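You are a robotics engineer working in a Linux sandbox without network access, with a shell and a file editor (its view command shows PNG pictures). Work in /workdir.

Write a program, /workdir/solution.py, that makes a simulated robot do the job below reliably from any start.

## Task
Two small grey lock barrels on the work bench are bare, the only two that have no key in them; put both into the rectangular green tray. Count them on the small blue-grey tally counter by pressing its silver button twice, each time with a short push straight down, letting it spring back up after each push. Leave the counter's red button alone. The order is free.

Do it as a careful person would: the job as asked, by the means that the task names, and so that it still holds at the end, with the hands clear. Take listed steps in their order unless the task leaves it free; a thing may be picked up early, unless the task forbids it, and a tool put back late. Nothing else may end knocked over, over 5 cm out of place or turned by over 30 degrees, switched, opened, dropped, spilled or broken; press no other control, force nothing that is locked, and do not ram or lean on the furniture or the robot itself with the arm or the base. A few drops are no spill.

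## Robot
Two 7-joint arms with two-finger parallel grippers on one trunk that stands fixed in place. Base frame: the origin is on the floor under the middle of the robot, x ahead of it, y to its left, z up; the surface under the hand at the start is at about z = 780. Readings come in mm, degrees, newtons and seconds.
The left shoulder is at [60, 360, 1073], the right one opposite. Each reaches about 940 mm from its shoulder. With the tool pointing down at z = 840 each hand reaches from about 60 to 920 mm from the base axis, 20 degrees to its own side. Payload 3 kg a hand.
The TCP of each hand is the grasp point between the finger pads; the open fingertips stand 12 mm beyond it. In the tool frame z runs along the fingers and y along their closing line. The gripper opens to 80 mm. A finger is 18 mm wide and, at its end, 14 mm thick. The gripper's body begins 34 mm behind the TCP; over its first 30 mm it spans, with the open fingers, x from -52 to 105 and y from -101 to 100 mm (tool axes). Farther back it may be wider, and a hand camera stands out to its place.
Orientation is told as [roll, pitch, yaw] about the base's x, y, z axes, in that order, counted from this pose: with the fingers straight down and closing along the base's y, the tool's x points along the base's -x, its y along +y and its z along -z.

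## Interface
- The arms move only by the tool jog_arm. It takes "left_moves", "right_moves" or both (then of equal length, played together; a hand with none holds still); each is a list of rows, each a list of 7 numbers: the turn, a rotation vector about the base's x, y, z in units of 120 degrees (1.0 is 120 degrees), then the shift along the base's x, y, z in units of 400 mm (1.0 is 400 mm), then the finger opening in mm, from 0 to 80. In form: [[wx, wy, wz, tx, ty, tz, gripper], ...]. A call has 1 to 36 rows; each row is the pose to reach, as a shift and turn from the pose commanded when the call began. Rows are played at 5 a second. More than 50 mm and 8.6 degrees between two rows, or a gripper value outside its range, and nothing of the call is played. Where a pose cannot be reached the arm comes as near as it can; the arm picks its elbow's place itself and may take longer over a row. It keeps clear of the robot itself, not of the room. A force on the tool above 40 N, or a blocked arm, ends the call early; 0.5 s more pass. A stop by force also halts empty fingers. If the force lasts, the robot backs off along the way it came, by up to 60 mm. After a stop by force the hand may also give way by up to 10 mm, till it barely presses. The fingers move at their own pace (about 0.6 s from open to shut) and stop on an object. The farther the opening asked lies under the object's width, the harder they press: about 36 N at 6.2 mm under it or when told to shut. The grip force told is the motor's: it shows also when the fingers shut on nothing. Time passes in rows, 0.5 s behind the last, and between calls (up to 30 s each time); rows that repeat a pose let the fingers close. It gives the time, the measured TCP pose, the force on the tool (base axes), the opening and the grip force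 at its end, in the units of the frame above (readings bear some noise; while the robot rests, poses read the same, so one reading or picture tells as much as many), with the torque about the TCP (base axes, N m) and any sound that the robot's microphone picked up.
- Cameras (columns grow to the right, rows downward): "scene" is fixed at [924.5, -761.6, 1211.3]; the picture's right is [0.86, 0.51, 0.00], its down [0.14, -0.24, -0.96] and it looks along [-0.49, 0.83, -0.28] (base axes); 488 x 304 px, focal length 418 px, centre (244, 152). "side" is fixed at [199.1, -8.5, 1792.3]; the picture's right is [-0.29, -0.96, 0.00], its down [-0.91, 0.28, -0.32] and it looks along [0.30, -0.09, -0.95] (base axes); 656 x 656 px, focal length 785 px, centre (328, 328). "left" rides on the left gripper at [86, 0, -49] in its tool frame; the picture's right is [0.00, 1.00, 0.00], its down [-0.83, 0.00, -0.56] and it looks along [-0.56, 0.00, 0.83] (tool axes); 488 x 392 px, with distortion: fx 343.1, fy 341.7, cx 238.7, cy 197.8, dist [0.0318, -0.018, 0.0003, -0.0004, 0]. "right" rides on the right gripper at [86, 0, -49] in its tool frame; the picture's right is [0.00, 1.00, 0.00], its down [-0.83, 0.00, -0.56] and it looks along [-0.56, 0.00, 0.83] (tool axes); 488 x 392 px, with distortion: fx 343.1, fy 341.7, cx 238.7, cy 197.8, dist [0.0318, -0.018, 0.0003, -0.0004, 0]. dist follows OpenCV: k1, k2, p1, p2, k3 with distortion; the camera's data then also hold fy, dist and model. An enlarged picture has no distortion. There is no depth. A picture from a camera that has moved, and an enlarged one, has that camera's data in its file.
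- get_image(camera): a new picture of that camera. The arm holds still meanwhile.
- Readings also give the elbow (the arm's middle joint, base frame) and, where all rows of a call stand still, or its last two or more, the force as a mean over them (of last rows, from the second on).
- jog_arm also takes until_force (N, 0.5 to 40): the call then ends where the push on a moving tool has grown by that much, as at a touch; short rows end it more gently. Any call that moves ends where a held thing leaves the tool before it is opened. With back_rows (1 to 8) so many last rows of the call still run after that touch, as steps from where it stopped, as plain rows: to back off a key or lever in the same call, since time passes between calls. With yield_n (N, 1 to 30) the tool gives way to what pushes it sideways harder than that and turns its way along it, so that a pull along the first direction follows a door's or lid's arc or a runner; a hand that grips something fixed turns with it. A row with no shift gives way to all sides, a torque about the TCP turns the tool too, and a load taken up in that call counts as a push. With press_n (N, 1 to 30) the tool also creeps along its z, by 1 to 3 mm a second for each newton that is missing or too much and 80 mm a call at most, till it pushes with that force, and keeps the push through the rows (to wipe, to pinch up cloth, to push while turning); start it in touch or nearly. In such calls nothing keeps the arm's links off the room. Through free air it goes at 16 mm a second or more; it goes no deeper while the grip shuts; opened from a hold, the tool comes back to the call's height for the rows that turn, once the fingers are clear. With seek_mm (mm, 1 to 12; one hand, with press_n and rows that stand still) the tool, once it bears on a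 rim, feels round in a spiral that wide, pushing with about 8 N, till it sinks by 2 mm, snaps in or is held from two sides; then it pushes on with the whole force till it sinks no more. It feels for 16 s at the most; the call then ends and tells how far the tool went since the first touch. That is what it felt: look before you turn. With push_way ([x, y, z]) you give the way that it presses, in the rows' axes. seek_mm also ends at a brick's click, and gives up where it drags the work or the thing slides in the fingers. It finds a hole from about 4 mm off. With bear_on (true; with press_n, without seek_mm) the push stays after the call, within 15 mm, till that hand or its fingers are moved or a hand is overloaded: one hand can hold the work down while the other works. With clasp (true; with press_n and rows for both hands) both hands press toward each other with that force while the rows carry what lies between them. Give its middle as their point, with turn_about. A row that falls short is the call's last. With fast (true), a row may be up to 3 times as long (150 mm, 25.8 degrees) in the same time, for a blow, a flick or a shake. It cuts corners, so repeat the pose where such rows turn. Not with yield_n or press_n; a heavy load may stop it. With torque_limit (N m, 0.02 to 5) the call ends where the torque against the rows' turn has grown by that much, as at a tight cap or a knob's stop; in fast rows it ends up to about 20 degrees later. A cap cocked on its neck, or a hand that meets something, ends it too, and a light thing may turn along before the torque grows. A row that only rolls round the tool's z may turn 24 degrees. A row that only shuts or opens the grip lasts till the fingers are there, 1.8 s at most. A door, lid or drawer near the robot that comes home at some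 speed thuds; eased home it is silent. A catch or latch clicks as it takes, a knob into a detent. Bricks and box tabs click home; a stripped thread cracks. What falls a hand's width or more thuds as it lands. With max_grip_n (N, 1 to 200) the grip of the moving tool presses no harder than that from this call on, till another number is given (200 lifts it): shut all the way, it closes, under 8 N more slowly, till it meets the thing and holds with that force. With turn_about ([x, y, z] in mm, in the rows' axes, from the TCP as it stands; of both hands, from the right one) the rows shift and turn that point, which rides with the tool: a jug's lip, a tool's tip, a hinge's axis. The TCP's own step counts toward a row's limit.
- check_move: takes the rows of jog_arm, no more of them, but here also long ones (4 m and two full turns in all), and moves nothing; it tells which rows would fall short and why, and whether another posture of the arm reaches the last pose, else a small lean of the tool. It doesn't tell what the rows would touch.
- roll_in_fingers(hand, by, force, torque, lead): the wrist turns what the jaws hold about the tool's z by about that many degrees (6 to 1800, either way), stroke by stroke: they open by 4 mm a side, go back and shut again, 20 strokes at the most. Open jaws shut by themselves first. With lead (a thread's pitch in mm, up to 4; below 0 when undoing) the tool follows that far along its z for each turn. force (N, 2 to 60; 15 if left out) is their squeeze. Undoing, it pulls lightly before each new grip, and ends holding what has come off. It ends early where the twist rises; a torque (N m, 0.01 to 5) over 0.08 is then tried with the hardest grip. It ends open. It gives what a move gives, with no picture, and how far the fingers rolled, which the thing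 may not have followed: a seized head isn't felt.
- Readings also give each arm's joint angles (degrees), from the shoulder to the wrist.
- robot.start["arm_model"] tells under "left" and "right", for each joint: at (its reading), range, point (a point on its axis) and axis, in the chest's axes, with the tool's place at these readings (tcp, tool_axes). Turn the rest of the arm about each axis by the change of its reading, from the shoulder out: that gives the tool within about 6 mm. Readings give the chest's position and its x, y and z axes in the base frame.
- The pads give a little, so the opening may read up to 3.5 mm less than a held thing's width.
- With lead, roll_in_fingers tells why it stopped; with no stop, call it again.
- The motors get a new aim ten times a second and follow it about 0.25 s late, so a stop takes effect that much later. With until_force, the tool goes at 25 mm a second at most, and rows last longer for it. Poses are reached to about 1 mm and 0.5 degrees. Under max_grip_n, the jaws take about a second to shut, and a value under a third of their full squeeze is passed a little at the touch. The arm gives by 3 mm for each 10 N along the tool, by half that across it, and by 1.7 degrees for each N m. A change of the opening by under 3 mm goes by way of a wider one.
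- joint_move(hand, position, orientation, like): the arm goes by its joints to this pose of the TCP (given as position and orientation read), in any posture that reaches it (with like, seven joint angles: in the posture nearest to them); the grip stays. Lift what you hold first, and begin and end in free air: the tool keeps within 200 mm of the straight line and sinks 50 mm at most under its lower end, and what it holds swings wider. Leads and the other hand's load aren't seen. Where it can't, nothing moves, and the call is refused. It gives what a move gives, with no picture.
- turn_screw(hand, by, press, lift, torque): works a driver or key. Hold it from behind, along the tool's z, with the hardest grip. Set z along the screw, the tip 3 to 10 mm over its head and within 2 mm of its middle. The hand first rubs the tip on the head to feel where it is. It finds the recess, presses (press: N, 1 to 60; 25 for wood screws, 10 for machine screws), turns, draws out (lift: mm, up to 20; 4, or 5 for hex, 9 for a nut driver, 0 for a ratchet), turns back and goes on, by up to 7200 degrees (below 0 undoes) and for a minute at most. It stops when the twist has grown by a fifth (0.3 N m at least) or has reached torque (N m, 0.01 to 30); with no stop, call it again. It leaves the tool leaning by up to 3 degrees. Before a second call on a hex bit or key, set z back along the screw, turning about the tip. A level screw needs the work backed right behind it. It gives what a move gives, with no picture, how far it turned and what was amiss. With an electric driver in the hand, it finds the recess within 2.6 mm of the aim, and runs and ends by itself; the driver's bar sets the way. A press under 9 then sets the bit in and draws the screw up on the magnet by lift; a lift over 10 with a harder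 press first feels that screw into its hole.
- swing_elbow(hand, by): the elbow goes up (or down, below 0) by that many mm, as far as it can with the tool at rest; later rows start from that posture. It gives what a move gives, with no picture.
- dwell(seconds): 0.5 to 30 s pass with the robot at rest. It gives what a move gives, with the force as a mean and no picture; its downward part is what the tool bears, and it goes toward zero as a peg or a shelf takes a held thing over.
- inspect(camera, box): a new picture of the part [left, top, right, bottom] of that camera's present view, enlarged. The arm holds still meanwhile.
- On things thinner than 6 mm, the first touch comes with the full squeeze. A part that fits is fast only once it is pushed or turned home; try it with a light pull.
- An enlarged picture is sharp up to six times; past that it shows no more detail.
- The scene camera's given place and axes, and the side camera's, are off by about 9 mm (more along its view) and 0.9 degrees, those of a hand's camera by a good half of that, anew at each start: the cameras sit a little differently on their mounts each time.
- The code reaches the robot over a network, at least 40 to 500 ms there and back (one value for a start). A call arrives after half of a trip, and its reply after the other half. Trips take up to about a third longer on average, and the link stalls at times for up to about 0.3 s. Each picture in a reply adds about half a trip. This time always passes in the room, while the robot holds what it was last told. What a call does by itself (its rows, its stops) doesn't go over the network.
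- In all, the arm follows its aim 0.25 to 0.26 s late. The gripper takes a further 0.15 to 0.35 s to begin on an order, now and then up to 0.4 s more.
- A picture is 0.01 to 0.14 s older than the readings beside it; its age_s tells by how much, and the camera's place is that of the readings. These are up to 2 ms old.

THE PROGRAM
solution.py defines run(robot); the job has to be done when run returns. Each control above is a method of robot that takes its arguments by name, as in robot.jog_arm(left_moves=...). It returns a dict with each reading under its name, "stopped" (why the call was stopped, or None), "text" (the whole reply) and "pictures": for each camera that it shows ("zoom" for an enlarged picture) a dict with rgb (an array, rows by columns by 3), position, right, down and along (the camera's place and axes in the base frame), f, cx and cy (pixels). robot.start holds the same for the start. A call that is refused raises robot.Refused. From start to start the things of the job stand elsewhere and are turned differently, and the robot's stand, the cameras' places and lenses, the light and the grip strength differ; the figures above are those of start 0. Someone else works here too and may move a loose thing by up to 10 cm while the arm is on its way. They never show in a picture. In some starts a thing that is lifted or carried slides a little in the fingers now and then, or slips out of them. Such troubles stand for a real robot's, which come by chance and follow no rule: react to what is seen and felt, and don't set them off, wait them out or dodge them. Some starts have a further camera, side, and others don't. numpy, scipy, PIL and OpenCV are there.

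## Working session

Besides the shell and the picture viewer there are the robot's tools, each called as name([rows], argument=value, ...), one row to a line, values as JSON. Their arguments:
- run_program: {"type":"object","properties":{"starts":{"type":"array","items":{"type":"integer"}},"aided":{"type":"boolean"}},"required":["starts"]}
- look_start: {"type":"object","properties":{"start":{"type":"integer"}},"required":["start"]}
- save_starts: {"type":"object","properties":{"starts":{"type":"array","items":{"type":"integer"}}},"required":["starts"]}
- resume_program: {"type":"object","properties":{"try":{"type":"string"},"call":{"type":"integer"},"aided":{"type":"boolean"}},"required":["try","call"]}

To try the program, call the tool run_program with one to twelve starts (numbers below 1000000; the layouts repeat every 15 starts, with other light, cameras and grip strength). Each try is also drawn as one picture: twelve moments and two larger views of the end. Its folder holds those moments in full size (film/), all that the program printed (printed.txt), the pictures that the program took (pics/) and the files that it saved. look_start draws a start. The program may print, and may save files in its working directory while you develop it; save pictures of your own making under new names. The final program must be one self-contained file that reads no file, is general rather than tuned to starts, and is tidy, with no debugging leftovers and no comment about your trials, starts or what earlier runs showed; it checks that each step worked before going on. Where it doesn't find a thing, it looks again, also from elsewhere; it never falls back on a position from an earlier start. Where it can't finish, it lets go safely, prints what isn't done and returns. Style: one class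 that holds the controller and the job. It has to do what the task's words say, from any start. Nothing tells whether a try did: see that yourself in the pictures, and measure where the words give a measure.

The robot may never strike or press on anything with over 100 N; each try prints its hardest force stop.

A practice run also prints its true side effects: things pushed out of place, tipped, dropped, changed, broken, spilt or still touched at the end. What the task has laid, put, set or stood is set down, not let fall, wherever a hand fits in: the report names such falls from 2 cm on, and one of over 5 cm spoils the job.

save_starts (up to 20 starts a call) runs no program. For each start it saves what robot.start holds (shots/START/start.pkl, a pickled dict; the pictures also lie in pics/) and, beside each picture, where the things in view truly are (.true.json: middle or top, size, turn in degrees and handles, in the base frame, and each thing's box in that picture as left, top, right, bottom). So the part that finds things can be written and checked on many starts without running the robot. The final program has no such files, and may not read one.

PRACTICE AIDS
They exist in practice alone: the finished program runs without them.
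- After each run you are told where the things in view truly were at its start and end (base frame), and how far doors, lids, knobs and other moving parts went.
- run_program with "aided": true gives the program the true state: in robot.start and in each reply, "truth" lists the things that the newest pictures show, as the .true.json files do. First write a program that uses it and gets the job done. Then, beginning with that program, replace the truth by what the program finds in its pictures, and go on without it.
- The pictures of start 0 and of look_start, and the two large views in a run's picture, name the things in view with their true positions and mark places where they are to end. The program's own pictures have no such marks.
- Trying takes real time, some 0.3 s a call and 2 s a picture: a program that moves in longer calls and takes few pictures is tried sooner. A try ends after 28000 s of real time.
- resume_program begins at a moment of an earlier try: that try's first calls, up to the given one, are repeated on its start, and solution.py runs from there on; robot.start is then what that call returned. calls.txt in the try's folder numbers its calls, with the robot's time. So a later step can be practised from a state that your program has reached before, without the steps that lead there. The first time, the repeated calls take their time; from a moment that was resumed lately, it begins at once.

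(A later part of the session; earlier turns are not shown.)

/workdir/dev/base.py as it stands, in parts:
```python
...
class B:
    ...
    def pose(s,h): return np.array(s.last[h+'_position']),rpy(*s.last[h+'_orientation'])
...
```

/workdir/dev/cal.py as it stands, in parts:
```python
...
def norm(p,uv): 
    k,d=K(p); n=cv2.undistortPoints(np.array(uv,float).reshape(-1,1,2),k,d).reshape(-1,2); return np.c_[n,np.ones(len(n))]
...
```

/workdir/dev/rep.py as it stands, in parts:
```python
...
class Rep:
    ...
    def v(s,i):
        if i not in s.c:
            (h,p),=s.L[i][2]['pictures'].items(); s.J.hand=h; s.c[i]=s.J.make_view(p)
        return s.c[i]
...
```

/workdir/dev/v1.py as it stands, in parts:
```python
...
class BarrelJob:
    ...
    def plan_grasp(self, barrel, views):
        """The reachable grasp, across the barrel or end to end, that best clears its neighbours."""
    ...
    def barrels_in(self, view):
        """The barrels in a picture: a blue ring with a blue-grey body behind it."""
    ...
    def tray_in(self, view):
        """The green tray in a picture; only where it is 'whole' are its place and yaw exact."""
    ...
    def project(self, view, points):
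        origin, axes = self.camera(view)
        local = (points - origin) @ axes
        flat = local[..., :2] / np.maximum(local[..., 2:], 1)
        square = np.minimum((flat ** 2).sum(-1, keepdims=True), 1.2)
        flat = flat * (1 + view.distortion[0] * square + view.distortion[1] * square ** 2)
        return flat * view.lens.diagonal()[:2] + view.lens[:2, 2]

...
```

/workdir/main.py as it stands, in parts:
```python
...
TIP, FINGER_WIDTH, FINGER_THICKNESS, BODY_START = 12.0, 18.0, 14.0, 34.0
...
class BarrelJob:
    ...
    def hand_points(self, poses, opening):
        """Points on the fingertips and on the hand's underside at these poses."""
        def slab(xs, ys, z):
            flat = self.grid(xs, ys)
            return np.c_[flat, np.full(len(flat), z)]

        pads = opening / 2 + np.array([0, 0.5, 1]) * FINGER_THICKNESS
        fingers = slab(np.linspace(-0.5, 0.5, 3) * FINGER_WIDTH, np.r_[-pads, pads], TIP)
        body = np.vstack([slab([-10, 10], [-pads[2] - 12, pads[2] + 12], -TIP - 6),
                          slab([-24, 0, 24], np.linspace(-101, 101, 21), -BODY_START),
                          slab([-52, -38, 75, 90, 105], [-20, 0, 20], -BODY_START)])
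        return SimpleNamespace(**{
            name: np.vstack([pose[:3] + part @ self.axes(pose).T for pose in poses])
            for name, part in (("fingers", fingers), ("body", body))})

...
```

```bash
cd /workdir && sed -n 430,900p main.py
```

```text
    # --------------------------------------------------------------- perception

    def barrels_in(self, view):
        """The barrels in a picture: a blue ring with a blue-grey body behind it."""
        if view.barrels is None:
            count, _, _, middles = cv2.connectedComponentsWithStats(view.ring.astype(np.uint8))
            rings = self.on_plane(view, middles[1:count], self.bench + BARREL_WIDTH / 2)
            found = filter(None, (self.fit_barrel(view, ring) for ring in rings))
            view.barrels = []
            for barrel in sorted(found, key=lambda b: -b.score):
                if not self.nearest(view.barrels, barrel.centre, 10):
                    view.barrels.append(barrel)
        return view.barrels

    def fit_barrel(self, view, ring):
        """Fit a barrel's outline behind a blue spot; its yaw points from the ring to the stub."""
        around = self.placed(self.circle(24), ring, 0)
        if np.mean(self.sample(view, view.dark, around) < 0.5) < 0.45:
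            return None
        inside = self.grid(np.linspace(-14, 13, 10), np.linspace(-5.5, 5.5, 5))
        outside = np.vstack([self.grid(np.linspace(-14, 14, 8), [-11, -9, 9, 11]),
                             self.grid([-20, -18, 18, 20], [-5, 0, 5])])

        def best_of(fits):
            centres = np.c_[fits[:, :2], np.full(len(fits), ring[2])][:, None]
            along = self.placed([1, 0], np.zeros(3), fits[:, 2:])
            across = np.cross(along, centres - view.position)
            across /= np.linalg.norm(across, axis=-1, keepdims=True)
            within, beside = (
                self.sample(view, view.steel, centres + flat[:, :1] * along + flat[:, 1:] * across)
                for flat in (inside, outside))
            scores = np.nan_to_num(within.mean(1) - beside.mean(1), nan=-1)
            return fits[scores.argmax()], scores.max()

        yaws = np.arange(0, 360, 10)
        fit, score = best_of(np.c_[self.placed([12, 0], ring, yaws)[:, :2], yaws])
        steps = np.array(list(itertools.product((-2, -1, 0, 1, 2), repeat=3))) * [1, 1, 3]
        for scale in (1.5, 0.7, 0.3):
            fit, score = best_of(fit + scale * steps)
        centre = np.array([*fit[:2], ring[2]])
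        keyway = self.placed(self.grid(np.linspace(-36, -25, 6), np.linspace(-7, 7, 5)), centre, fit[2])
        free = self.sample(view, ~view.dark & (view.steel < 0.5), keyway) > 0.5
        if score < 0.55 or np.linalg.norm(centre - view.position) > 650:
            return None
        return SimpleNamespace(centre=centre, yaw=fit[2], score=score, keyless=free.mean() > 0.7)

    def tray_in(self, view):
        """The green tray in a picture; only where it is 'whole' are its place and yaw exact."""
        pixels = np.argwhere(view.tray & ~ndimage.binary_erosion(view.tray))[:, ::-1]
        if not len(pixels):
            return None
        rim = self.on_plane(view, pixels, self.bench + TRAY_HEIGHT)
        middle, size, yaw = cv2.minAreaRect(rim[:, :2].astype(np.float32))
        if size[0] < size[1]:
            size, yaw = size[::-1], yaw + 90
        excess = size - TRAY_SIZE
        if size[1] < 20 or excess.max() > 50:
            return None
        whole = (pixels.min() > 1 and (pixels.max(0) < [view.tray.shape[1] - 2, view.rows - 2]).all()
                 and excess.min() > -10 and excess.max() < 16)
        centre = np.array([*middle, self.bench])
        if whole:
            # The walls that face the camera widen the outline, so the far rims give the place.
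            far = np.sign(self.placed((centre - view.position)[:2], np.zeros(3), -yaw)[:2])
            centre = self.placed(far * excess / 2, centre, yaw)
        return SimpleNamespace(centre=centre, yaw=yaw, whole=whole, confirmed=False,
                               range=np.linalg.norm(centre - view.position))

    def tray_unmoved(self, view):
        """Whether a picture shows the tray's outline where it is known to stand."""
        def edge(size, height):
            corners = self.grid([-1, 1], [-1, 1]) * (size / 2 - TRAY_CORNER)
            flat = (corners[:, None] + self.circle(TRAY_CORNER)).reshape(-1, 2)
            points = self.placed(flat, self.tray.centre + [0, 0, height], self.tray.yaw)
            return self.project(view, points)

        rim, base = edge(TRAY_SIZE, TRAY_HEIGHT), edge(TRAY_BASE_SIZE, 0)
        least, most = (self.filled(pixels, view.tray.shape) for pixels in (rim, np.r_[rim, base]))
        misfit = ((least & ~view.tray) | (view.tray & ~most))[:view.rows]
        scale = np.linalg.norm(self.tray.centre - view.position) / view.lens[0, 0]
        return ndimage.distance_transform_edt(misfit).max() * scale < 6

    def in_tray(self, point):
        offset = self.placed((point - self.tray.centre)[:2], np.zeros(3), -self.tray.yaw)[:2]
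        return (abs(offset) < TRAY_SIZE / 2 - 8).all()

    def contents_of(self, tray, view):
        """The points of the tray's floor that barrels cover, and how many barrels these are."""
        xs, ys = (np.arange(-half, half) for half in TRAY_BASE_SIZE / 2)
        flat = self.grid(xs, ys)
        level = tray.centre + [0, 0, TRAY_FLOOR_HEIGHT + BARREL_WIDTH / 2]
        steel = self.sample(view, view.steel, self.placed(flat, level, tray.yaw)) > 0.5
        labels, _ = ndimage.label(ndimage.grey_closing(steel.reshape(len(xs), -1), 3))
        shares = np.bincount(labels.ravel())[1:] / (0.85 * BARREL_LENGTH * BARREL_WIDTH)
        return flat[steel], sum(max(1, round(share)) for share in shares if share > 0.25)

    def counter_in(self, view):
        """The counter in a picture, known by its red button on a blue-grey housing."""
        count, _, stats, middles = cv2.connectedComponentsWithStats(view.red.astype(np.uint8))
        reds = self.on_plane(view, middles[1:count], self.bench + BUTTON_HEIGHT)
        for red, area in zip(reds, stats[1:, cv2.CC_STAT_AREA]):
            scale = np.linalg.norm(red - view.position) / view.lens[0, 0]
            housing = self.sample(view, view.steel, self.placed(self.circle(13), red, 0))
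            if 10 < 2 * np.sqrt(area / np.pi) * scale < 24 and np.mean(housing > 0.5) > 0.4:
                return SimpleNamespace(red=red, eye=self.camera(view)[0])
        return None

    def buttons_in(self, view):
        """The counter in a close picture, with the evenly bright disc beside its red button."""
        counter = self.counter_in(view)
        if counter is None:
            return None
        flat = np.vstack([self.circle(radius, 120) for radius in range(23, 37)])
        spots = self.placed(flat, counter.red, 0)
        inner, outer = (self.sample(view, view.bright, self.placed(points, spots[:, None], 0))
                        for points in (np.vstack([self.circle(3, 8), self.circle(6, 16)]),
                                       self.circle(11.5)))
        darkest, brightest = inner.min(1), inner.max(1)
        surround = np.percentile(outer, 60, axis=1)
        contrast = np.nan_to_num((1.25 * darkest - 0.25 * brightest - surround) / brightest, nan=-1)
        best = contrast.argmax()
        if contrast[best] < 0.14:
            return None
        counter.silver = spots[best]
        disc = self.grid(*[np.arange(-10, 10.1, 0.5)] * 2)
        disc = disc[np.linalg.norm(disc, axis=1) <= 10]
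        for _ in range(3):
            points = self.placed(disc, counter.silver, 0)
            lit = self.sample(view, view.bright, points) > (darkest[best] + surround[best]) / 2
            counter.silver = points[lit].mean(0)
        return counter

    def display_changed(self, before, after, counter):
        """Whether the counter's top, where its digits are, differs between two pictures."""
        line = counter.red - counter.silver
        flat = self.grid(np.arange(-24, 24, 0.4), np.arange(-30, 30, 0.4))
        points = self.placed(flat, (counter.red + counter.silver) / 2 - [0, 0, 6],
                             np.degrees(np.arctan2(line[1], line[0])))
        old, new = (np.nan_to_num(self.sample(view, view.bright, points)).reshape(120, -1)
                    for view in (before, after))
        old, new = (ndimage.gaussian_filter(patch, 1.5) for patch in (old, new))
        core = (slice(4, -4),) * 2
        change = min(ndimage.uniform_filter(abs(old - np.roll(new, shift, (0, 1))), 15)[core].max()
                     for shift in itertools.product(range(-3, 4), repeat=2))
        return change > 0.1

    # ------------------------------------------------------------------ cameras

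    def look_at(self, place, distance, pitch=0, turn=0):
        """Take a picture of a place from the side that faces the middle of the bench."""
        target = np.array([*place, self.bench][:3], float)
        yaw = np.clip(np.degrees(np.arctan2(target[1], target[0] - 250)), -50, 50)
        yaw = np.clip(yaw + turn, *YAW_RANGE[self.hand])
        for lean in range(0, 50, 8):
            pose = np.array([0, 0, 0, 0, pitch - lean, yaw], float)
            pose[:3] = target - self.axes(pose) @ (distance * LINE_OF_SIGHT + CAMERA_PLACE)
            pose[2] = max(pose[2], self.bench + TRAVEL_HEIGHT)
            if self.in_reach(self.hand, pose, -10):
                break
        return self.look_from(pose)

    def look_from(self, pose):
        self.travel(pose)
        self.views.append(self.look())
        return self.views[-1]

    def look(self):
        """Take a picture with the working hand and sort its pixels by colour."""
        return self.make_view(self.robot.get_image(camera=self.hand)["pictures"][self.hand])

    def make_view(self, picture):
        left, _, right = np.linalg.svd(np.c_[picture["right"], picture["down"], picture["along"]])
        lens = np.array([[picture["f"], 0, picture["cx"]],
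                         [0, picture.get("fy", picture["f"]), picture["cy"]], [0, 0, 1]])
        view = SimpleNamespace(hand=self.hand, position=np.array(picture["position"]),
                               axes=left @ right, lens=lens, barrels=None,
                               distortion=np.array(picture.get("dist", np.zeros(5)), float))
        # The fingers fill the bottom of the picture.
        tip = np.array([FINGER_WIDTH / 2, 0, TIP]) - CAMERA_PLACE
        slope = np.cross(CAMERA_AXIS, tip)[1] / (CAMERA_AXIS @ tip)
        view.rows = int(lens[1, 2] + lens[1, 1] * (abs(slope) - 0.1))

        rgb = cv2.GaussianBlur(picture["rgb"].astype(np.float32), (0, 0), 0.6)
        pale = rgb[:view.rows].reshape(-1, 3)
        pale = pale[np.argsort(pale.min(1))[int(0.7 * len(pale)):int(0.95 * len(pale))]]
        pale = np.median(pale, axis=0)
        # A camera's first picture shows mostly bare bench, which serves as its white.
        white = self.white.setdefault(self.hand, pale)
        r, g, b = np.moveaxis(rgb / white / max(pale.sum() / white.sum(), 0.7), 2, 0)
        view.bright = (r + g + b) / 3
        level = view.bright + 0.05
        blueness = (b - np.maximum(r, g)) / level
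        view.steel = np.clip((np.minimum((b - r) / level, 0.1 + 3 * blueness) - 0.04) / 0.08, 0, 1)
        view.ring = (blueness > 0.12) & (b - r > 0.2)
        green = (g > 1.28 * r) & (g > 1.09 * b) & (b > r) & (g > 0.08)
        patches, _ = cv2.findContours(ndimage.grey_opening(green, 5).astype(np.uint8),
                                      cv2.RETR_EXTERNAL, cv2.CHAIN_APPROX_SIMPLE)
        view.tray = self.filled(max(patches, key=cv2.contourArea, default=[]), green.shape)
        view.red = ndimage.binary_fill_holes((r > 1.5 * g) & (r > 1.5 * b) & (r > 0.3))
        view.dark = (view.bright < 0.42) & (g < 1.2 * r)
        bare = ((view.bright > 0.55) & (abs(2 * g - r - b) < 0.25 * level)
                & (b - r < 0.1 * level) & (r - b < 0.55 * level))
        view.bare = ndimage.grey_opening(bare, 5)
        return view

    def calibrate(self, views):
        """Find how the camera sits on its mount by making the views agree on the bench's specks."""
        xs, ys = np.arange(330.0, 900), np.arange(-330.0, 330)
        plane = self.placed(self.grid(xs, ys), [0, 0, self.bench], 0).reshape(len(xs), len(ys), 3)
        textures, usable = [], []
        for view in views:
            flat = np.nan_to_num(self.sample(view, view.bright, plane)).astype(np.float32)
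            textures.append(cv2.GaussianBlur(flat, (0, 0), 1) - cv2.GaussianBlur(flat, (0, 0), 4))
            clear = ndimage.minimum_filter(flat > 0.62, 35, mode="constant")
            usable.append(np.pad(clear[36:-36, 36:-36], 36).astype(np.uint8))
        pairs = []
        for i, j in itertools.combinations(range(len(views)), 2):
            matches = self.match_specks(textures[i], textures[j], usable[i] & usable[j])
            if len(matches):
                pairs.append([(views[k], self.project(views[k], self.placed(spots, plane[0, 0], 0)))
                              for k, spots in ((i, matches[:, 0]), (j, matches[:, 1]))])

        def misfit(guess):
            self.mount[self.hand] = guess[:6]
            gaps = [(self.on_plane(*one, guess[6]) - self.on_plane(*two, guess[6]))[:, :2].ravel()
                    for one, two in pairs]
            return np.concatenate([*gaps, guess[:3] / 8, guess[3:6] / 0.8, (guess[6:] - self.bench) / 2])

        guess = np.r_[np.zeros(6), self.bench]
        for loss in ("soft_l1", "cauchy"):
            guess = least_squares(misfit, guess, loss=loss).x
        self.mount[self.hand] = guess[:6]
        if not self.calibrated:
            self.bench = guess[6]

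    @staticmethod
    def match_specks(first, second, mask, half=13, reach=22):
        """Pairs of (row, column) at which two pictures of the bench show the same speck."""
        corners = cv2.goodFeaturesToTrack(first, 60, 0.01, 15, mask=mask, blockSize=7)
        matches = []
        for col, row in [] if corners is None else corners[:, 0].astype(int):
            patch, area = (image[row - size:row + size + 1, col - size:col + size + 1]
                           for image, size in ((first, half), (second, half + reach)))
            scores = cv2.matchTemplate(area, patch, cv2.TM_CCOEFF_NORMED)
            _, peak, _, (u, v) = cv2.minMaxLoc(scores)
            if peak > 0.7 and 0 < min(u, v) and max(u, v) < 2 * reach:
                fine = [(a - b) / (2 * (a + b - 2 * peak) - 1e-9)
                        for a, b in (scores[[v - 1, v + 1], u], scores[v, [u - 1, u + 1]])]
                matches.append([(row, col), (row + v - reach + fine[0], col + u - reach + fine[1])])
        return np.array(matches, float)

    def camera(self, view):
        mount = self.mount[view.hand]
        turn = Rotation.from_rotvec(mount[3:], degrees=True).as_matrix()
        return view.position + view.axes @ mount[:3], view.axes @ turn

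    def project(self, view, points):
        origin, axes = self.camera(view)
        local = (points - origin) @ axes
        flat = local[..., :2] / np.maximum(local[..., 2:], 1)
        square = np.minimum((flat ** 2).sum(-1, keepdims=True), 1.2)
        flat = flat * (1 + view.distortion[0] * square + view.distortion[1] * square ** 2)
        return flat * view.lens.diagonal()[:2] + view.lens[:2, 2]

    def sample(self, view, image, points):
        """The image's values at points of the room; NaN where the picture does not show them."""
        pixels = np.moveaxis(self.project(view, points), -1, 0)[::-1]
        return ndimage.map_coordinates(image[:view.rows], pixels, np.float32, order=1, cval=np.nan)

    def on_plane(self, view, pixels, height):
        """The points at a height that these pixels show."""
        if not len(pixels):
            return np.zeros((0, 3))
        origin, axes = self.camera(view)
        flat = cv2.undistortPoints(np.array(pixels, float)[:, None], view.lens,
                                   view.distortion * [1, 1, 0, 0, 0])[:, 0]
        rays = np.c_[flat, np.ones(len(flat))] @ axes.T
        return origin + rays * (height - origin[2]) / np.minimum(rays[:, 2:], -0.01)

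    # ------------------------------------------------------------------- motion

    def jog(self, poses, opening=None, **options):
        """Play poses as the rows of one call and return why it stopped, if it did."""
        start = self.pose[self.hand]
        if opening is not None:
            self.opening[self.hand] = float(opening)
        rows = []
        for pose in poses:
            turn = Rotation.from_matrix(self.axes(pose) @ self.axes(start).T).as_rotvec(degrees=True)
            rows.append([*map(float, np.r_[turn / 120, (pose - start)[:3] / 400]),
                         self.opening[self.hand]])
        self.reading = self.robot.jog_arm(**{f"{self.hand}_moves": rows}, **options)
        measured = self.measured_pose(self.hand, (start[5] + poses[-1][5]) / 2)
        arrived = not self.reading["stopped"] and np.linalg.norm(measured - poses[-1]) < 6
        self.pose[self.hand] = np.array(poses[-1]) if arrived else measured
        return self.reading["stopped"]

    def move(self, pose, opening=None, step=45):
        """Go straight to a pose, easing in and out, by at most step mm a row."""
        start, pose = self.pose[self.hand], np.array(pose, float)
        span = pose - start
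        if abs(span).max() < 0.5 and opening in (None, self.opening[self.hand]):
            return
        pace = max(np.linalg.norm(span[:3]) / step, np.linalg.norm(span[3:]) / 7.5)
        count = int(np.ceil(pace * np.pi / 2)) + 1
        if count >= MAX_ROWS:
            self.move(start + span / 2, opening, step)
            self.move(pose, opening, step)
            return
        shares = (1 - np.cos(np.linspace(0, np.pi, count + 1)[1:])) / 2
        stopped = self.jog([start + share * span for share in (*shares, 1)], opening)
        if stopped or np.linalg.norm(self.pose[self.hand] - pose) > 15:
            raise RuntimeError(f"the {self.hand} hand did not get there ({stopped or 'out of reach'})")

    def travel(self, pose, opening=None):
        """Go to a pose by a way that stays above the things on the bench."""
        pose = np.array(pose, float)
        safe = self.bench + TRAVEL_HEIGHT
        self.move(self.shifted(self.pose[self.hand], max(0, safe - self.pose[self.hand][2])))
        self.move(self.shifted(pose, max(0, safe - pose[2])), opening)
        self.move(pose)

    def withdraw(self):
        """Bring the working hand to the middle, well above the bench."""
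        for height in (220, 330):
            self.travel([450, 100 * SIDE[self.hand], self.bench + height, 0, 0, 0], 80)

    def carry(self, pose):
        try:
            self.move(pose, step=28)
        finally:
            self.confirm_hold()

    def feel_down(self, pose):
        """Lower the hand onto a pose until it touches; return how far above the pose that was."""
        start = self.pose[self.hand]
        heights = np.r_[np.arange(start[2] - 5, pose[2] + 8, -5), np.arange(8, -7, -1.5) + pose[2]]
        self.jog([np.r_[start[:2], z, start[3:]] for z in heights[-MAX_ROWS:]], until_force=4)
        return self.pose[self.hand][2] - pose[2]

    def push(self, depth):
        """Push straight down by depth and come back at once; return whether it clicked."""
        start = self.pose[self.hand]
        shares = (0.25, 0.5, 0.75, 0.92, 1, 1, 0.4, 0)
        stopped = self.jog([self.shifted(start, -share * depth) for share in shares])
        if stopped:
            print(f"The push was cut short: {stopped}")
        return "click" in str(self.reading.get("heard", ""))

    def grip(self, opening):
        self.jog([self.pose[self.hand]] * 3, opening)
        return self.reading[f"{self.hand}_gripper_width"]

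    def holding(self):
        return (self.grasp is not None and self.opening[self.hand] == 0
                and self.reading[f"{self.hand}_gripper_width"] > BARREL_WIDTH / 2)

    def confirm_hold(self):
        if not self.holding():
            self.leads.insert(0, np.r_[self.pose[self.hand][:2], self.bench])
            self.grasp = None
            raise RuntimeError("the barrel has slipped out of the fingers")

    def measured_pose(self, hand, near_yaw):
        pose = np.r_[self.reading[f"{hand}_position"], self.reading[f"{hand}_orientation"]]
        pose[5] = near_yaw + self.wrap(pose[5] - near_yaw)
        return pose

    # ----------------------------------------------------------------- geometry

    def at_height(self, pose, height):
        return self.shifted(pose, self.bench + height - pose[2])

    @staticmethod
    def shifted(pose, up):
        return np.array(pose, float) + [0, 0, up, 0, 0, 0]

    @staticmethod
    def axes(pose):
        return Rotation.from_euler("xyz", pose[3:], degrees=True).as_matrix() @ TOOL_DOWN

    @staticmethod
    def wrap(angle):
        return (angle + 180) % 360 - 180

    @staticmethod
    def grid(xs, ys):
        return np.stack(np.meshgrid(xs, ys, indexing="ij"), -1).reshape(-1, 2).astype(float)

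    @staticmethod
    def circle(radius, count=24):
        angles = np.linspace(0, 2 * np.pi, count, endpoint=False)
        return radius * np.c_[np.cos(angles), np.sin(angles)]

    @staticmethod
    def placed(flat, origin, yaw):
        """Level points (x, y), turned by yaw and set at an origin in the room."""
        x, y = np.moveaxis(np.asarray(flat, float), -1, 0)
        cos, sin = np.cos(np.radians(yaw)), np.sin(np.radians(yaw))
        turned = cos * x - sin * y
        return origin + np.stack([turned, sin * x + cos * y, np.zeros_like(turned)], -1)

    @staticmethod
    def filled(pixels, shape):
        """A mask of the convex outline of these pixels."""
        mask = np.zeros(shape, np.uint8)
        if len(pixels):
            cv2.fillConvexPoly(mask, cv2.convexHull(pixels.astype(np.int32)), 1)
        return mask > 0

    @staticmethod
    def nearest(things, place, limit):
        def distance(thing):
            return np.linalg.norm(thing.centre[:2] - place[:2])
        return min((t for t in things if distance(t) < limit), key=distance, default=None)

    def distance_to_axis(self, barrel, points):
        local = self.placed(points[:, :2] - barrel.centre[:2], np.zeros(3), -barrel.yaw)
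        overhang = abs(local[:, 0]) - (BARREL_LENGTH - BARREL_WIDTH) / 2
        return np.hypot(np.maximum(overhang, 0), local[:, 1])

    @staticmethod
    def intersect(rays):
        """The point nearest to rays (origin, through), and by how much they miss it."""
        ways = [(through - origin) / np.linalg.norm(through - origin) for origin, through in rays]
        across = [np.eye(3) - np.outer(way, way) for way in ways]
        point = np.linalg.solve(sum(across), sum(a @ ray[0] for a, ray in zip(across, rays)))
        return point, max(np.linalg.norm(a @ (point - ray[0])) for a, ray in zip(across, rays))


def run(robot):
    BarrelJob(robot).run()
```

```bash
cd /workdir && ls dev runs | head -120; cat dev/build.sh; cat dev/shim.py 2>/dev/null; cat dev/sum.py; cat dev/rep.py; cat dev/hm.py; cat dev/tr.py
```

```text
dev:
a.png
b.png
base.py
build.sh
cal.py
chk.py
ctr.py
feat.py
hm.py
lamp.py
m_left.png
m_right.png
m_scene.png
m_side.png
masks.py
mm.py
mont.py
off.py
rep.py
shim.py
sum.py
summ.py
tin.py
tr.py
v1.py

runs:
002_start2
003_start4
004_start0
004_start1
004_start10
004_start11
004_start3
004_start5
004_start6
004_start9
005_start0
006_start0
007_start0
007_start4
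008_start1
008_start2
008_start3
008_start5
008_start6
008_start7
009_start10
009_start11
009_start12
009_start13
009_start14
009_start7
009_start8
009_start9
010_start101
010_start1010
010_start202
010_start303
010_start404
010_start505
010_start606
010_start707
010_start808
010_start909
cat /workdir/main.py /workdir/dev/shim.py > /workdir/solution.py


import pickle as _pickle, sys as _sys, time as _time, traceback as _tb
class _Logged:
    def __init__(s, robot):
        s._r = robot; s.start = robot.start; s.Refused = robot.Refused; s.log = [("start", {}, robot.start)]; s.f = open("trace.txt", "w")
    def __getattr__(s, name):
        def call(**kw):
            fr = _sys._getframe(1); chain = []
            while fr and len(chain) < 8:
                if not fr.f_code.co_name.startswith("<") and fr.f_code.co_name != "run": chain.append(fr.f_code.co_name)
                if fr.f_code.co_name == "run": break
                fr = fr.f_back
            tag = ">".join(reversed(chain))
            l = getattr(s._r, name)(**kw); s.log.append((tag, kw, l))
            h = "left" if "left_moves" in kw else "right"
            if name == "jog_arm":
                s.f.write(f"{len(s.log)-1} t{l['time_s']} {tag} {h[0]} n{len(kw[h+'_moves'])} {l[h+'_position']} {l[h+'_orientation']} F{l[h+'_contact_force']} w{l[h+'_gripper_width']} q7={l[h+'_joint angles'][6]} {l['stopped'] or ''} {l.get('heard') or ''}\n")
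            else:
                s.f.write(f"{len(s.log)-1} {tag} {name} {kw}\n")
            return l
        return call
def run(robot):
    r = _Logged(robot)
    import builtins
    def pr(*a):
        builtins.print(len(r.log) - 1, *a); r.f.write("## " + " ".join(map(str, a)) + "\n")
    globals()["print"] = pr
    job = BarrelJob(r)
    try:
        job.run()
    finally:
        r.f.write(f"mount {job.mount} bench {job.bench}\n"); r.f.close()
        _pickle.dump(r.log, open("log.pkl", "wb"))
import sys; sys.path.insert(0,'/workdir/dev')
from rep import *
import os
tiles=[]
for d in sorted(glob.glob(f'/workdir/runs/{sys.argv[1]}*'),key=lambda d:int(d.split('start')[-1])):
    r=os.path.basename(d); L=pickle.load(open(d+'/log.pkl','rb')); o=r+':'; held=False; last={}
    for i,(tag,kw,l) in enumerate(L):
        h='left' if 'left_moves' in kw else 'right' if 'right_moves' in kw else None
        if h:
            p=l[h+'_position']; q=l[h+'_orientation']; w=l[h+'_gripper_width']
            if 'pick_barrel>grip' in tag: o+=f' G{h[0]}({q[1]:.0f},{q[2]:.0f})z{p[2]:.0f}w{w:.0f}'; held=w>5 and kw[h+'_moves'][-1][6]==0; w0=w
            elif 'place_barrel>feel' in tag: o+=f' Pz{p[2]:.0f}w{w:.0f}'
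            elif 'place_barrel>grip' in tag: held=False
            elif l['stopped'] and 'feel_down' not in tag: o+=f' [{i} {tag[-30:]} STOP {l["stopped"][:70]}]'; held=w>5 and held
            if l.get('heard'): o+=f' <{l["heard"]}>'
        for t in l.get('truth',[]):
            if t['name']=='parts tray' and t['centre'][1]<300:
                c=np.array(t['centre'])
                if 'tray' in last and np.linalg.norm(c-last['tray'])>1.5: o+=f' [{i} tray moved {c-last["tray"]}]'
                last['tray']=c
    print(o)
    pics=[i for i,(t,k,l) in enumerate(L) if i and l.get('pictures')]
    im=lambda i:list(L[i][2]['pictures'].values())[0]['rgb'][...,::-1]
    c=[i for i in pics if L[i][0].endswith('count_barrels>look')]; t=[i for i in pics if 'check_tray' in L[i][0]]
    a=im(c[-1])[60:300,140:380] if c else np.zeros((240,240,3),np.uint8); b=cv2.resize(im(t[-1])[:290,99:389],(240,240),interpolation=cv2.INTER_AREA)
    x=np.hstack([a,b]); cv2.putText(x,r,(4,16),0,.55,(0,255,255),2); tiles.append(x)
sheet(tiles,4,scale=.8)
import sys,pickle,glob,time,numpy as np,cv2
sys.path.insert(0,'/workdir')
import main
from types import SimpleNamespace as NS
np.set_printoptions(precision=1,suppress=True,linewidth=220)
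class Rep:
    def __init__(s,run):
        s.L=L=pickle.load(open(f'/workdir/runs/{run}/log.pkl','rb')); s.J=J=main.BarrelJob(NS(start=L[0][2])); s.c={}
        s.pics=[i for i,(t,k,l) in enumerate(L) if i and l.get('pictures')]
        for h in('left','right'):
            ids=[i for i in s.pics if h in L[i][2]['pictures'] and 'work_with' in L[i][0]][:len(main.CALIBRATION_VIEWS)]
            if ids: J.hand=h; J.calibrate([s.v(i) for i in ids]); J.calibrated.add(h)
    def v(s,i):
        if i not in s.c:
            (h,p),=s.L[i][2]['pictures'].items(); s.J.hand=h; s.c[i]=s.J.make_view(p)
        return s.c[i]
    def im(s,i):
        (h,p),=s.L[i][2]['pictures'].items(); im=p['rgb'][...,::-1].copy(); cv2.putText(im,str(i),(4,16),0,.6,(0,255,255),2); return im
    def truth(s,i,name): return [t for t in s.L[i][2].get('truth',[]) if t['name']==name]
def g(m): return np.dstack([(np.clip(m*1.,0,1)*255).astype(np.uint8)]*3)
def sheet(ims,nc=4,out='/workdir/dev/a.png',scale=1):
    ims=list(ims)
    while len(ims)%nc: ims.append(ims[0]*0)
    a=np.vstack([np.hstack(ims[i:i+nc]) for i in range(0,len(ims),nc)])
    cv2.imwrite(out,cv2.resize(a,None,fx=scale,fy=scale,interpolation=cv2.INTER_AREA))
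import sys; sys.path.insert(0,'/workdir/dev')
from rep import *
ims=[]
for r in sys.argv[1:]:
    R=Rep(r); J=R.J; J.hand='left'
    ex=[i for i in R.pics if 'examine' in R.L[i][0]]
    J.tray=J.tray_in(R.v([i for i in R.pics if 'find_tray' in R.L[i][0]][0]))
    for ids in (ex[:2],ex[-2:]):
        vs=[R.v(i) for i in ids]; bs=[max((b for b in J.barrels_in(v) if b.keyless),key=lambda b:-np.linalg.norm(J.project(v,b.centre)-[240,140])) for v in vs]
        b=NS(centre=np.mean([x.centre for x in bs],0),yaw=bs[1].yaw); J.hand='left'
        J.views=[R.v(i) for i in R.pics if i<=ids[1]]
        H=J.height_map(vs,b.centre[:2]-160,b.centre[:2]+160,b); t0=time.time(); G=J.plan_grasp(b,vs)
        im=cv2.applyColorMap(np.clip(H.cells*2,0,255).astype(np.uint8),cv2.COLORMAP_JET); im=cv2.resize(im,None,fx=5,fy=5,interpolation=0)
        P=J.hand_points([G.pose],G.opening)
        for p in np.r_[P.fingers,P.body]: cv2.circle(im,tuple(((p[:2]-H.low)/4*5+2).astype(int)[::-1]),2,(255,255,255),-1)
        im=im[:400,:400][::-1,::-1].copy(); cv2.putText(im,f'{r} p{G.pose[4]:.0f} y{G.pose[5]:.0f} c{G.cost:.1f}',(4,16),0,.55,(255,255,255),2); ims.append(im)
sheet(ims,4)
import sys,re
for run in sys.argv[1:]:
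    print('==',run); out=[]
    for l in open(f'/workdir/runs/{run}/trace.txt'):
        l=l.rstrip()
        if l.startswith(('##','mount')): out.append(l[:200]); continue
        if 'get_image' in l: continue
        l=l.replace('fill_tray>','').replace('>move>jog','').replace('>travel','~').replace('>jog','').replace('_barrels','').replace('_barrel','').replace('stopped in row','STOP').replace('the force on the tool changed by as much as','uf')
        l=re.sub(r'(\d)\.\d(?=[,\]])',r'\1',l).replace(', ',',')
        if ('look_at' in l or 'look_from' in l or 'work_with' in l or 'withdraw' in l) and 'STOP' not in l:
            t=l.split(); k=t[2].split('>look')[0].replace('find_','')
            out.append(f"   {t[0]} {k} {t[5]}{t[6]}"); continue
        out.append(l[:170])
    print('\n'.join(out))
```

View /workdir/start0/pics/000_side.png

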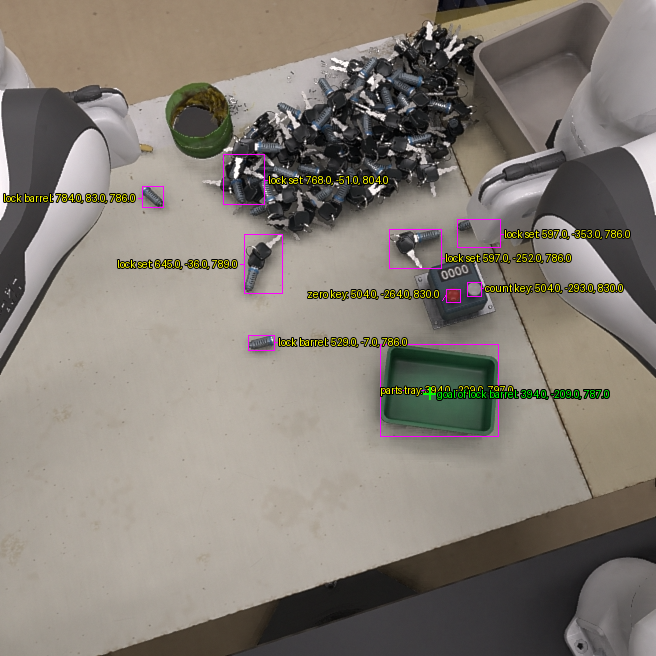

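```bash
cd /workdir && python dev/sum.py 010 && python dev/sum.py 009 && python dev/tr.py 010_start303
```

```text
010_start101: Gl(-4,-89)z794w13 Pz799w12 Gl(0,-60)z794w32 Pz798w32 <click> <click>
010_start202: Gl(-0,-89)z793w13 Pz797w13 Gl(-16,14)z796w13 Pz803w13 <click> <click>
010_start303: Gl(-0,-77)z794w12 Pz797w12 Gl(0,-61)z793w32 Pz797w32 <click> <click>
010_start404: Gl(-4,-89)z794w13 Pz799w13 Gl(0,-61)z793w32 Pz797w32 <click> <click>
010_start505: Gl(-8,-89)z794w13 Pz800w13 Gl(-8,-57)z795w32 Pz801w32 <click> <click>
010_start606: Gl(-4,-89)z794w13 Pz799w13 Gl(0,-61)z793w33 Pz797w33 <click> <click>
010_start707: Gl(-4,-89)z794w13 Pz799w12 Gl(0,-61)z794w33 Pz798w33 <click> <click>
010_start808: Gl(0,-75)z794w12 Pz798w12 Gl(0,-61)z794w32 Pz798w32 <click> <click>
010_start909: Gl(0,-75)z793w12 Pz798w12 Gl(0,-60)z792w32 Pz797w32 <click> <click>
010_start1010: Gl(-4,-90)z794w12 Pz799w12 Gl(-0,-61)z793w32 Pz797w32 <click> <click>
009_start7: Gl(0,-74)z793w12 Pz798w12 Gl(-0,-61)z793w32 Pz797w32 <click> <click>
009_start8: Gl(-4,-88)z794w12 Pz799w12 Gl(0,-55)z794w32 Pz798w32 <click> <click>
009_start9: Gl(-0,-75)z793w12 Pz797w12 Gl(0,-63)z793w33 Pz798w33 <click> <click>
009_start10: Gl(0,-76)z793w12 Pz797w12 Gl(-16,14)z795w13 Pz802w12 <click> <click>
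009_start11: Gl(0,-76)z793w12 Pz797w12 Gl(-0,-61)z794w32 Pz798w32 <click> <click>
009_start12: Gl(0,-73)z793w12 Pz797w12 Gl(0,-60)z793w32 Pz798w32 <click> <click>
009_start13: Gl(-4,-87)z794w12 Pz799w12 Gl(0,-62)z794w32 Pz797w32 <click> <click>
009_start14: Gl(-0,-73)z792w12 Pz796w12 [29 tray moved [ 1. -2.  0.]] Gl(0,-62)z792w33 Pz796w33 <click> <click>
== 010_start303
   1 work_with [425,-293,1349][0,0,0]
   2 work_with [399,-400,1350][0,0,0]
   3 work_with [449,99,1155][0,0,0]
   4 work_with [459,-0,1175][0,25,0]
   6 work_with [479,80,1045][-0,0,-39]
   8 work_with [449,-0,965][-0,-8,-0]
   10 work_with [479,-80,1045][0,-0,40]
   12 check_tray>tray>search [421,-57,987][0,10,-18]
   14 pick>loose>examine [486,-30,1028][-0,-0,28]
   16 pick>loose>examine [487,19,1029][0,0,-30]
18 t42.3 pick~ l n12 [530,-7,905] [-0,-0,-76] F[0,0,-0] w29.8 q7=-32.4
19 t44.2 pick~ l n4 [529,-7,864] [-0,-0,-76] F[-0,0,-0] w29.8 q7=-30.8
21 t46.9 pick l n4 [528,-7,836] [-0,-0,-76] F[0,0,-0] w29.8 q7=-29.8
22 t51.1 pick>feel_down l n17 [528,-7,792] [-0,-0,-76] F[-0,-0,0] w29.8 q7=-28.2 STOP 15 (left hand): uf was asked; the commanded pose now lies on the row's line,as far a
23 t52.7 pick l n3 [528,-7,793] [-0,-0,-76] F[0,-0,-0] w29.8 q7=-28.2
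24 t54.8 pick>grip l n3 [528,-7,793] [-0,-0,-76] F[0,-1,0] w12.3 q7=-28.2
25 t57.1 place>carry l n5 [528,-7,838] [-0,-0,-76] F[0,0,0] w12.3 q7=-29.7
26 t60.3 place>carry l n11 [546,80,839] [-0,-0,-115] F[0,0,-0] w12.3 q7=-72.7
27 t64.0 place>carry l n13 [443,-70,838] [0,0,-153] F[0,0,1] w12.2 q7=-86.8
   29 place>tray>search [443,-70,904][0,0,-153]
   30 place>tray>search [421,-57,988][0,10,-18]
   32 place>tray [327,-0,1025][0,5,-0]
## Trying again: the tray did not look as it should from close by
34 t81.4 place>carry l n9 [293,112,1025] [0,2,13] F[0,-0,-0] w12.2 q7=46.8
35 t85.6 place>carry l n16 [379,-15,838] [0,0,27] F[-0,0,0] w12.2 q7=88.2
37 t90.3 place>feel_down l n16 [379,-15,797] [0,0,27] F[-0,-0,1] w12.2 q7=92.3 STOP 13 (left hand): uf was asked; the commanded pose now lies on the row's line,as far alo
38 t92.3 place>grip l n3 [379,-15,797] [0,0,27] F[0,0,-0] w21.3 q7=92.7
   39 check_tray>tray>search [378,-15,905][0,0,27]
   40 check_tray>tray>search [358,-1,988][-0,10,-0]
   42 pick>loose>search [415,0,1134][0,10,0]
   44 pick>loose>search [686,46,1133][0,10,6]
   46 pick>loose>examine [748,56,1030][-0,0,39]
   48 pick>loose>examine [740,102,1029][0,0,-20]
50 t118.4 pick~ l n11 [784,85,905] [-0,0,-60] F[0,-0,-0] w47.4 q7=-31.5
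51 t120.3 pick~ l n4 [785,85,865] [0,0,-60] F[0,-0,0] w47.4 q7=-31.2
53 t123.2 pick l n4 [782,83,837] [-0,0,-60] F[0,-0,-0] w47.4 q7=-30.7
54 t127.6 pick>feel_down l n17 [783,83,792] [0,0,-60] F[-0,1,0] w47.4 q7=-30.9 STOP 17 (left hand): uf was asked; the commanded pose now lies on the row's line,as far alo
55 t129.2 pick l n3 [783,83,793] [-0,0,-60] F[0,0,-0] w47.4 q7=-30.9
56 t131.3 pick>grip l n3 [783,83,793] [-0,0,-60] F[-0,-0,0] w32.3 q7=-30.9
57 t133.7 place>carry l n5 [782,83,838] [-0,0,-60] F[0,0,-0] w32.3 q7=-31.0
58 t137.8 place>carry l n15 [561,92,838] [0,0,-16] F[-0,0,-0] w32.3 q7=20.7
59 t142.2 place>carry l n16 [340,-19,838] [0,-0,27] F[-0,-0,0] w32.3 q7=87.7
61 t146.7 place>feel_down l n16 [341,-19,797] [0,-0,27] F[-0,-0,-0] w32.3 q7=91.1 STOP 13 (left hand): uf was asked; the commanded pose now lies on the row's line,as far 
62 t148.8 place>grip l n3 [341,-19,797] [0,-0,27] F[0,0,0] w39.4 q7=91.1
   63 check_tray>tray>search [341,-19,904][0,-0,27]
   64 check_tray>tray>search [358,-1,988][0,10,-0]
   66 count>work_with>withdraw~ [449,100,1000][0,0,0]
   67 count>work_with>withdraw~ [448,100,1109][0,0,0]
   68 count>work_with [449,100,1349][0,0,0]
   69 count>work_with [399,400,1349][0,0,0]
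   70 count>work_with [449,-99,1350][0,0,0]
   71 count>work_with [460,-0,1175][0,25,-0]
   73 count>work_with [480,80,1045][-0,0,-40]
   75 count>work_with [450,0,965][0,-8,0]
   77 count>work_with [479,-80,1045][0,0,40]
   79 count>locate_button [468,-227,982][0,-14,-46]
81 t197.3 count>locate_button~ r n13 [514,-293,915] [0,-0,-0] F[1,-0,0] w0.0 q7=8.3
83 t199.7 count~ r n3 [503,-294,916] [0,-0,-0] F[-0,0,0] w0.0 q7=7.9
85 t203.1 count r n7 [503,-295,852] [0,-0,-0] F[0,0,0] w0.0 q7=10.7
86 t205.8 count>push r n8 [504,-294,852] [0,-0,-0] F[-0,0,-0] w0.0 q7=10.7  click
87 t208.0 count r n5 [503,-294,916] [0,-0,-0] F[0,0,-0] w0.0 q7=7.9
89 t211.3 count r n7 [503,-295,852] [0,-0,-0] F[0,-1,-0] w0.0 q7=10.7
90 t214.1 count>push r n8 [503,-295,852] [0,-0,-0] F[0,0,-1] w0.0 q7=10.6  click
91 t216.1 count r n5 [503,-294,916] [0,-0,-0] F[0,-0,0] w0.0 q7=8.0
   93 check_tray>tray>search [359,-1,988][0,10,-0]
   95 withdraw~ [450,-100,1000][0,0,0]
   96 withdraw~ [449,-100,1110][0,0,0]
## Done: 2 of 2 barrels in the tray, 2 of 2 counted.
mount {'left': array([ 2.13813537, -4.06335887, -6.12259021,  0.00741956,  0.17932452,
        0.58081823]),'right': array([ 3.29301311, 0.80832439,-0.75686626,-0.28023222, 0.08506277,
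       -0.30026559])} bench 780.1106592272058
```

```bash
cd /workdir && cat > dev/gp.py <<'EOF'
import sys; sys.path.insert(0,'/workdir/dev')
from rep import *
import os
from multiprocessing import Pool
def one(r):
    R=Rep(r); J=R.J; J.hand='left'
    ex=[i for i in R.pics if 'examine' in R.L[i][0]]
    J.tray=J.tray_in(R.v([i for i in R.pics if 'find_tray' in R.L[i][0]][0]))
    o=r+':'
    for ids in (ex[:2],ex[-2:]):
        vs=[R.v(i) for i in ids]; bs=[max((b for b in J.barrels_in(v) if b.keyless),key=lambda b:-np.linalg.norm(J.project(v,b.centre)-[240,140])) for v in vs]
        b=NS(centre=np.mean([x.centre for x in bs],0),yaw=bs[1].yaw); J.hand='left'
        G=J.plan_grasp(b,vs)
        o+=f'  {b.centre[:2]} {G.hand[0]} w{G.width:.0f} p{G.pose[4]:.0f} y{G.pose[5]:.0f} c{G.cost:.1f} |'
    return o
runs=[os.path.basename(d) for p in sys.argv[1:] for d in sorted(glob.glob(f'/workdir/runs/{p}*'),key=lambda d:int(d.split('start')[-1]))]
with Pool(4) as p:
    for o in p.map(one,runs): print(o)
EOF
nproc; time python dev/gp.py 007 008 009 010
```

```text
2
007_start0:  [528.9  -6.9] l w14 p-8 y-87 c2.0 |  [785.9  85. ] l w33 p0 y-64 c3.7 |
007_start4:  [579.8 -58. ] l w14 p8 y-91 c2.0 |  [837.7  34.6] l w33 p-20 y-62 c6.2 |
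008_start1:  [528.1  -8.2] l w14 p-4 y-88 c1.5 |  [786.1  83.3] l w33 p0 y-58 c3.6 |
008_start2:  [528.3  -7.2] l w14 p0 y-72 c2.3 |  [785.5  84.6] l w33 p0 y-64 c3.7 |
008_start3:  [528.4  -7.6] l w14 p-4 y-88 c1.5 |  [785.5  84.3] l w33 p0 y-65 c3.7 |
008_start5:  [528.8  -7.2] l w14 p0 y-76 c2.3 |  [785.8  84.9] l w33 p0 y-61 c3.7 |
008_start6:  [529.7  -6.7] l w14 p-4 y-92 c1.5 |  [786.3  85.1] l w33 p0 y-61 c3.7 |
008_start7:  [529.2 -58.6] l w14 p0 y-74 c2.3 |  [529.2 -58.6] l w14 p0 y-74 c2.3 |
009_start7:  [528.9 -58.9] l w14 p0 y-75 c2.3 |  [786.7  33.9] l w33 p0 y-64 c3.7 |
009_start8:  [528.9  -7.5] l w14 p-4 y-88 c1.5 |  [786.7  84.1] l w33 p0 y-55 c3.6 |
009_start9:  [528.4 -58.3] l w14 p0 y-76 c2.3 |  [785.2  34.4] l w33 p0 y-65 c3.7 |
009_start10:  [578.8  42.9] l w14 p0 y-77 c2.4 |  [835.8 134.9] l w14 p-16 y14 c3.7 |
009_start11:  [528.8 -57.7] l w14 p0 y-76 c2.3 |  [785.6  34.5] l w33 p0 y-62 c3.7 |
009_start12:  [528.9  -7.4] l w14 p-8 y-87 c2.0 |  [786.4  84.5] l w33 p0 y-64 c3.7 |
009_start13:  [529.1  -6.2] l w14 p-4 y-87 c1.5 |  [786.   85.7] l w33 p0 y-64 c3.7 |
009_start14:  [529.3  -7.1] l w14 p0 y-73 c2.3 |  [786.7  84.7] l w33 p0 y-66 c3.7 |
010_start101:  [528.6 -57.6] l w14 p-4 y-89 c1.5 |  [786.   34.6] l w33 p0 y-62 c3.7 |
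010_start202:  [529.2 -58.3] l w14 p0 y-89 c2.1 |  [787.1  34.5] l w14 p-12 y12 c3.1 |
010_start303:  [529.1  -7. ] l w14 p-8 y-91 c2.0 |  [785.8  85.1] l w33 p0 y-62 c3.7 |
010_start404:  [528.3  -8.2] l w14 p-4 y-89 c1.5 |  [785.8  84.3] l w33 p0 y-64 c3.7 |
010_start505:  [579.6  42.1] l w14 p0 y-75 c2.3 |  [837.7 134.2] l w33 p-8 y-55 c4.6 |
010_start606:  [528.5  -7.4] l w14 p-4 y-91 c1.5 |  [785.8  85.1] l w33 p0 y-62 c3.7 |
010_start707:  [529.   -7.1] l w14 p-4 y-88 c1.5 |  [786.4  84.5] l w33 p0 y-63 c3.7 |
010_start808:  [528.4  -7.6] l w14 p0 y-76 c2.3 |  [785.1  84.3] l w33 p0 y-63 c3.7 |
010_start909:  [528.3 -57.1] l w14 p0 y-76 c2.3 |  [785.8  35.5] l w33 p0 y-61 c3.7 |
010_start1010:  [529.3  -8.7] l w14 p-4 y-91 c1.5 |  [786.8  83.3] l w33 p0 y-61 c3.7 |
real	0m11.520s
user	0m20.866s
sys	0m1.225s
```

```bash
cd /workdir && python - <<'EOF'
import re
s=open('main.py').read()
s=s.replace("""                          slab([-24, 0, 24], np.linspace(-101, 101, 21), -BODY_START),
                          slab([-52, -38, 75, 90, 105], [-20, 0, 20], -BODY_START)])""",
"""                          slab([-34, -17, 0, 17, 34], np.linspace(-108, 108, 19), -BODY_START),
                          slab([-56, 55, 80, 108], [-24, 0, 24], -BODY_START)])""")
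s=s.replace('''"""Points on the fingertips and on the hand's underside at these poses."""''','''"""Points on the fingertips and on the hand's underside, a little widened, at these poses."""''')
open('main.py','w').write(s)
EOF
python dev/gp.py 007 008 009 010
```

```text
007_start0:  [528.9  -6.9] l w14 p0 y-72 c2.3 |  [785.9  85. ] l w33 p0 y-64 c3.7 |
007_start4:  [579.8 -58. ] l w14 p-16 y-91 c3.0 |  [837.7  34.6] l w33 p-20 y-62 c6.2 |
008_start1:  [528.1  -8.2] l w14 p0 y-73 c2.3 |  [786.1  83.3] l w33 p0 y-58 c3.6 |
008_start2:  [528.3  -7.2] l w14 p0 y-72 c2.3 |  [785.5  84.6] l w33 p0 y-64 c3.7 |
008_start3:  [528.4  -7.6] l w14 p0 y-73 c2.3 |  [785.5  84.3] l w33 p0 y-65 c3.7 |
008_start5:  [528.8  -7.2] l w14 p-12 y-91 c2.5 |  [785.8  84.9] l w33 p0 y-61 c3.7 |
008_start6:  [529.7  -6.7] l w14 p-12 y-92 c2.5 |  [786.3  85.1] l w33 p0 y-61 c3.7 |
008_start7:  [529.2 -58.6] l w14 p0 y-74 c2.3 |  [529.2 -58.6] l w14 p0 y-74 c2.3 |
009_start7:  [528.9 -58.9] l w14 p-12 y-90 c2.5 |  [786.7  33.9] l w33 p0 y-64 c3.7 |
009_start8:  [528.9  -7.5] l w14 p0 y-73 c2.3 |  [786.7  84.1] l w33 p4 y-55 c4.1 |
009_start9:  [528.4 -58.3] l w33 p0 y-1 c3.0 |  [785.2  34.4] l w33 p0 y-65 c3.7 |
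009_start10:  [578.8  42.9] l w14 p-12 y-92 c2.5 |  [835.8 134.9] l w33 p-8 y-61 c4.7 |
009_start11:  [528.8 -57.7] l w14 p-16 y-91 c3.0 |  [785.6  34.5] l w33 p0 y-62 c3.7 |
009_start12:  [528.9  -7.4] l w14 p0 y-72 c2.3 |  [786.4  84.5] l w33 p0 y-64 c3.7 |
009_start13:  [529.1  -6.2] l w14 p0 y-72 c2.3 |  [786.   85.7] l w33 p0 y-64 c3.7 |
009_start14:  [529.3  -7.1] l w14 p0 y-73 c2.3 |  [786.7  84.7] l w33 p0 y-66 c3.7 |
010_start101:  [528.6 -57.6] l w14 p-12 y-89 c2.5 |  [786.   34.6] l w33 p0 y-62 c3.7 |
010_start202:  [529.2 -58.3] l w14 p0 y-74 c2.3 |  [787.1  34.5] l w33 p0 y-63 c3.7 |
010_start303:  [529.1  -7. ] l w14 p0 y-76 c2.3 |  [785.8  85.1] l w33 p0 y-62 c3.7 |
010_start404:  [528.3  -8.2] l w14 p0 y-74 c2.3 |  [785.8  84.3] l w33 p0 y-64 c3.7 |
010_start505:  [579.6  42.1] l w14 p0 y-75 c2.3 |  [837.7 134.2] l w33 p-8 y-55 c20.7 |
010_start606:  [528.5  -7.4] l w14 p-12 y-91 c2.5 |  [785.8  85.1] l w33 p0 y-62 c3.7 |
010_start707:  [529.   -7.1] l w14 p0 y-73 c2.3 |  [786.4  84.5] l w33 p0 y-63 c3.7 |
010_start808:  [528.4  -7.6] l w14 p0 y-76 c2.3 |  [785.1  84.3] l w33 p0 y-63 c3.7 |
010_start909:  [528.3 -57.1] l w14 p-16 y-91 c3.0 |  [785.8  35.5] l w33 p0 y-61 c3.7 |
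010_start1010:  [529.3  -8.7] l w14 p0 y-76 c2.3 |  [786.8  83.3] l w33 p0 y-61 c3.7 |
```

```bash
cd /workdir && python dev/hm.py 010_start505 009_start10 009_start8 010_start101
```

```text
(no output)
```

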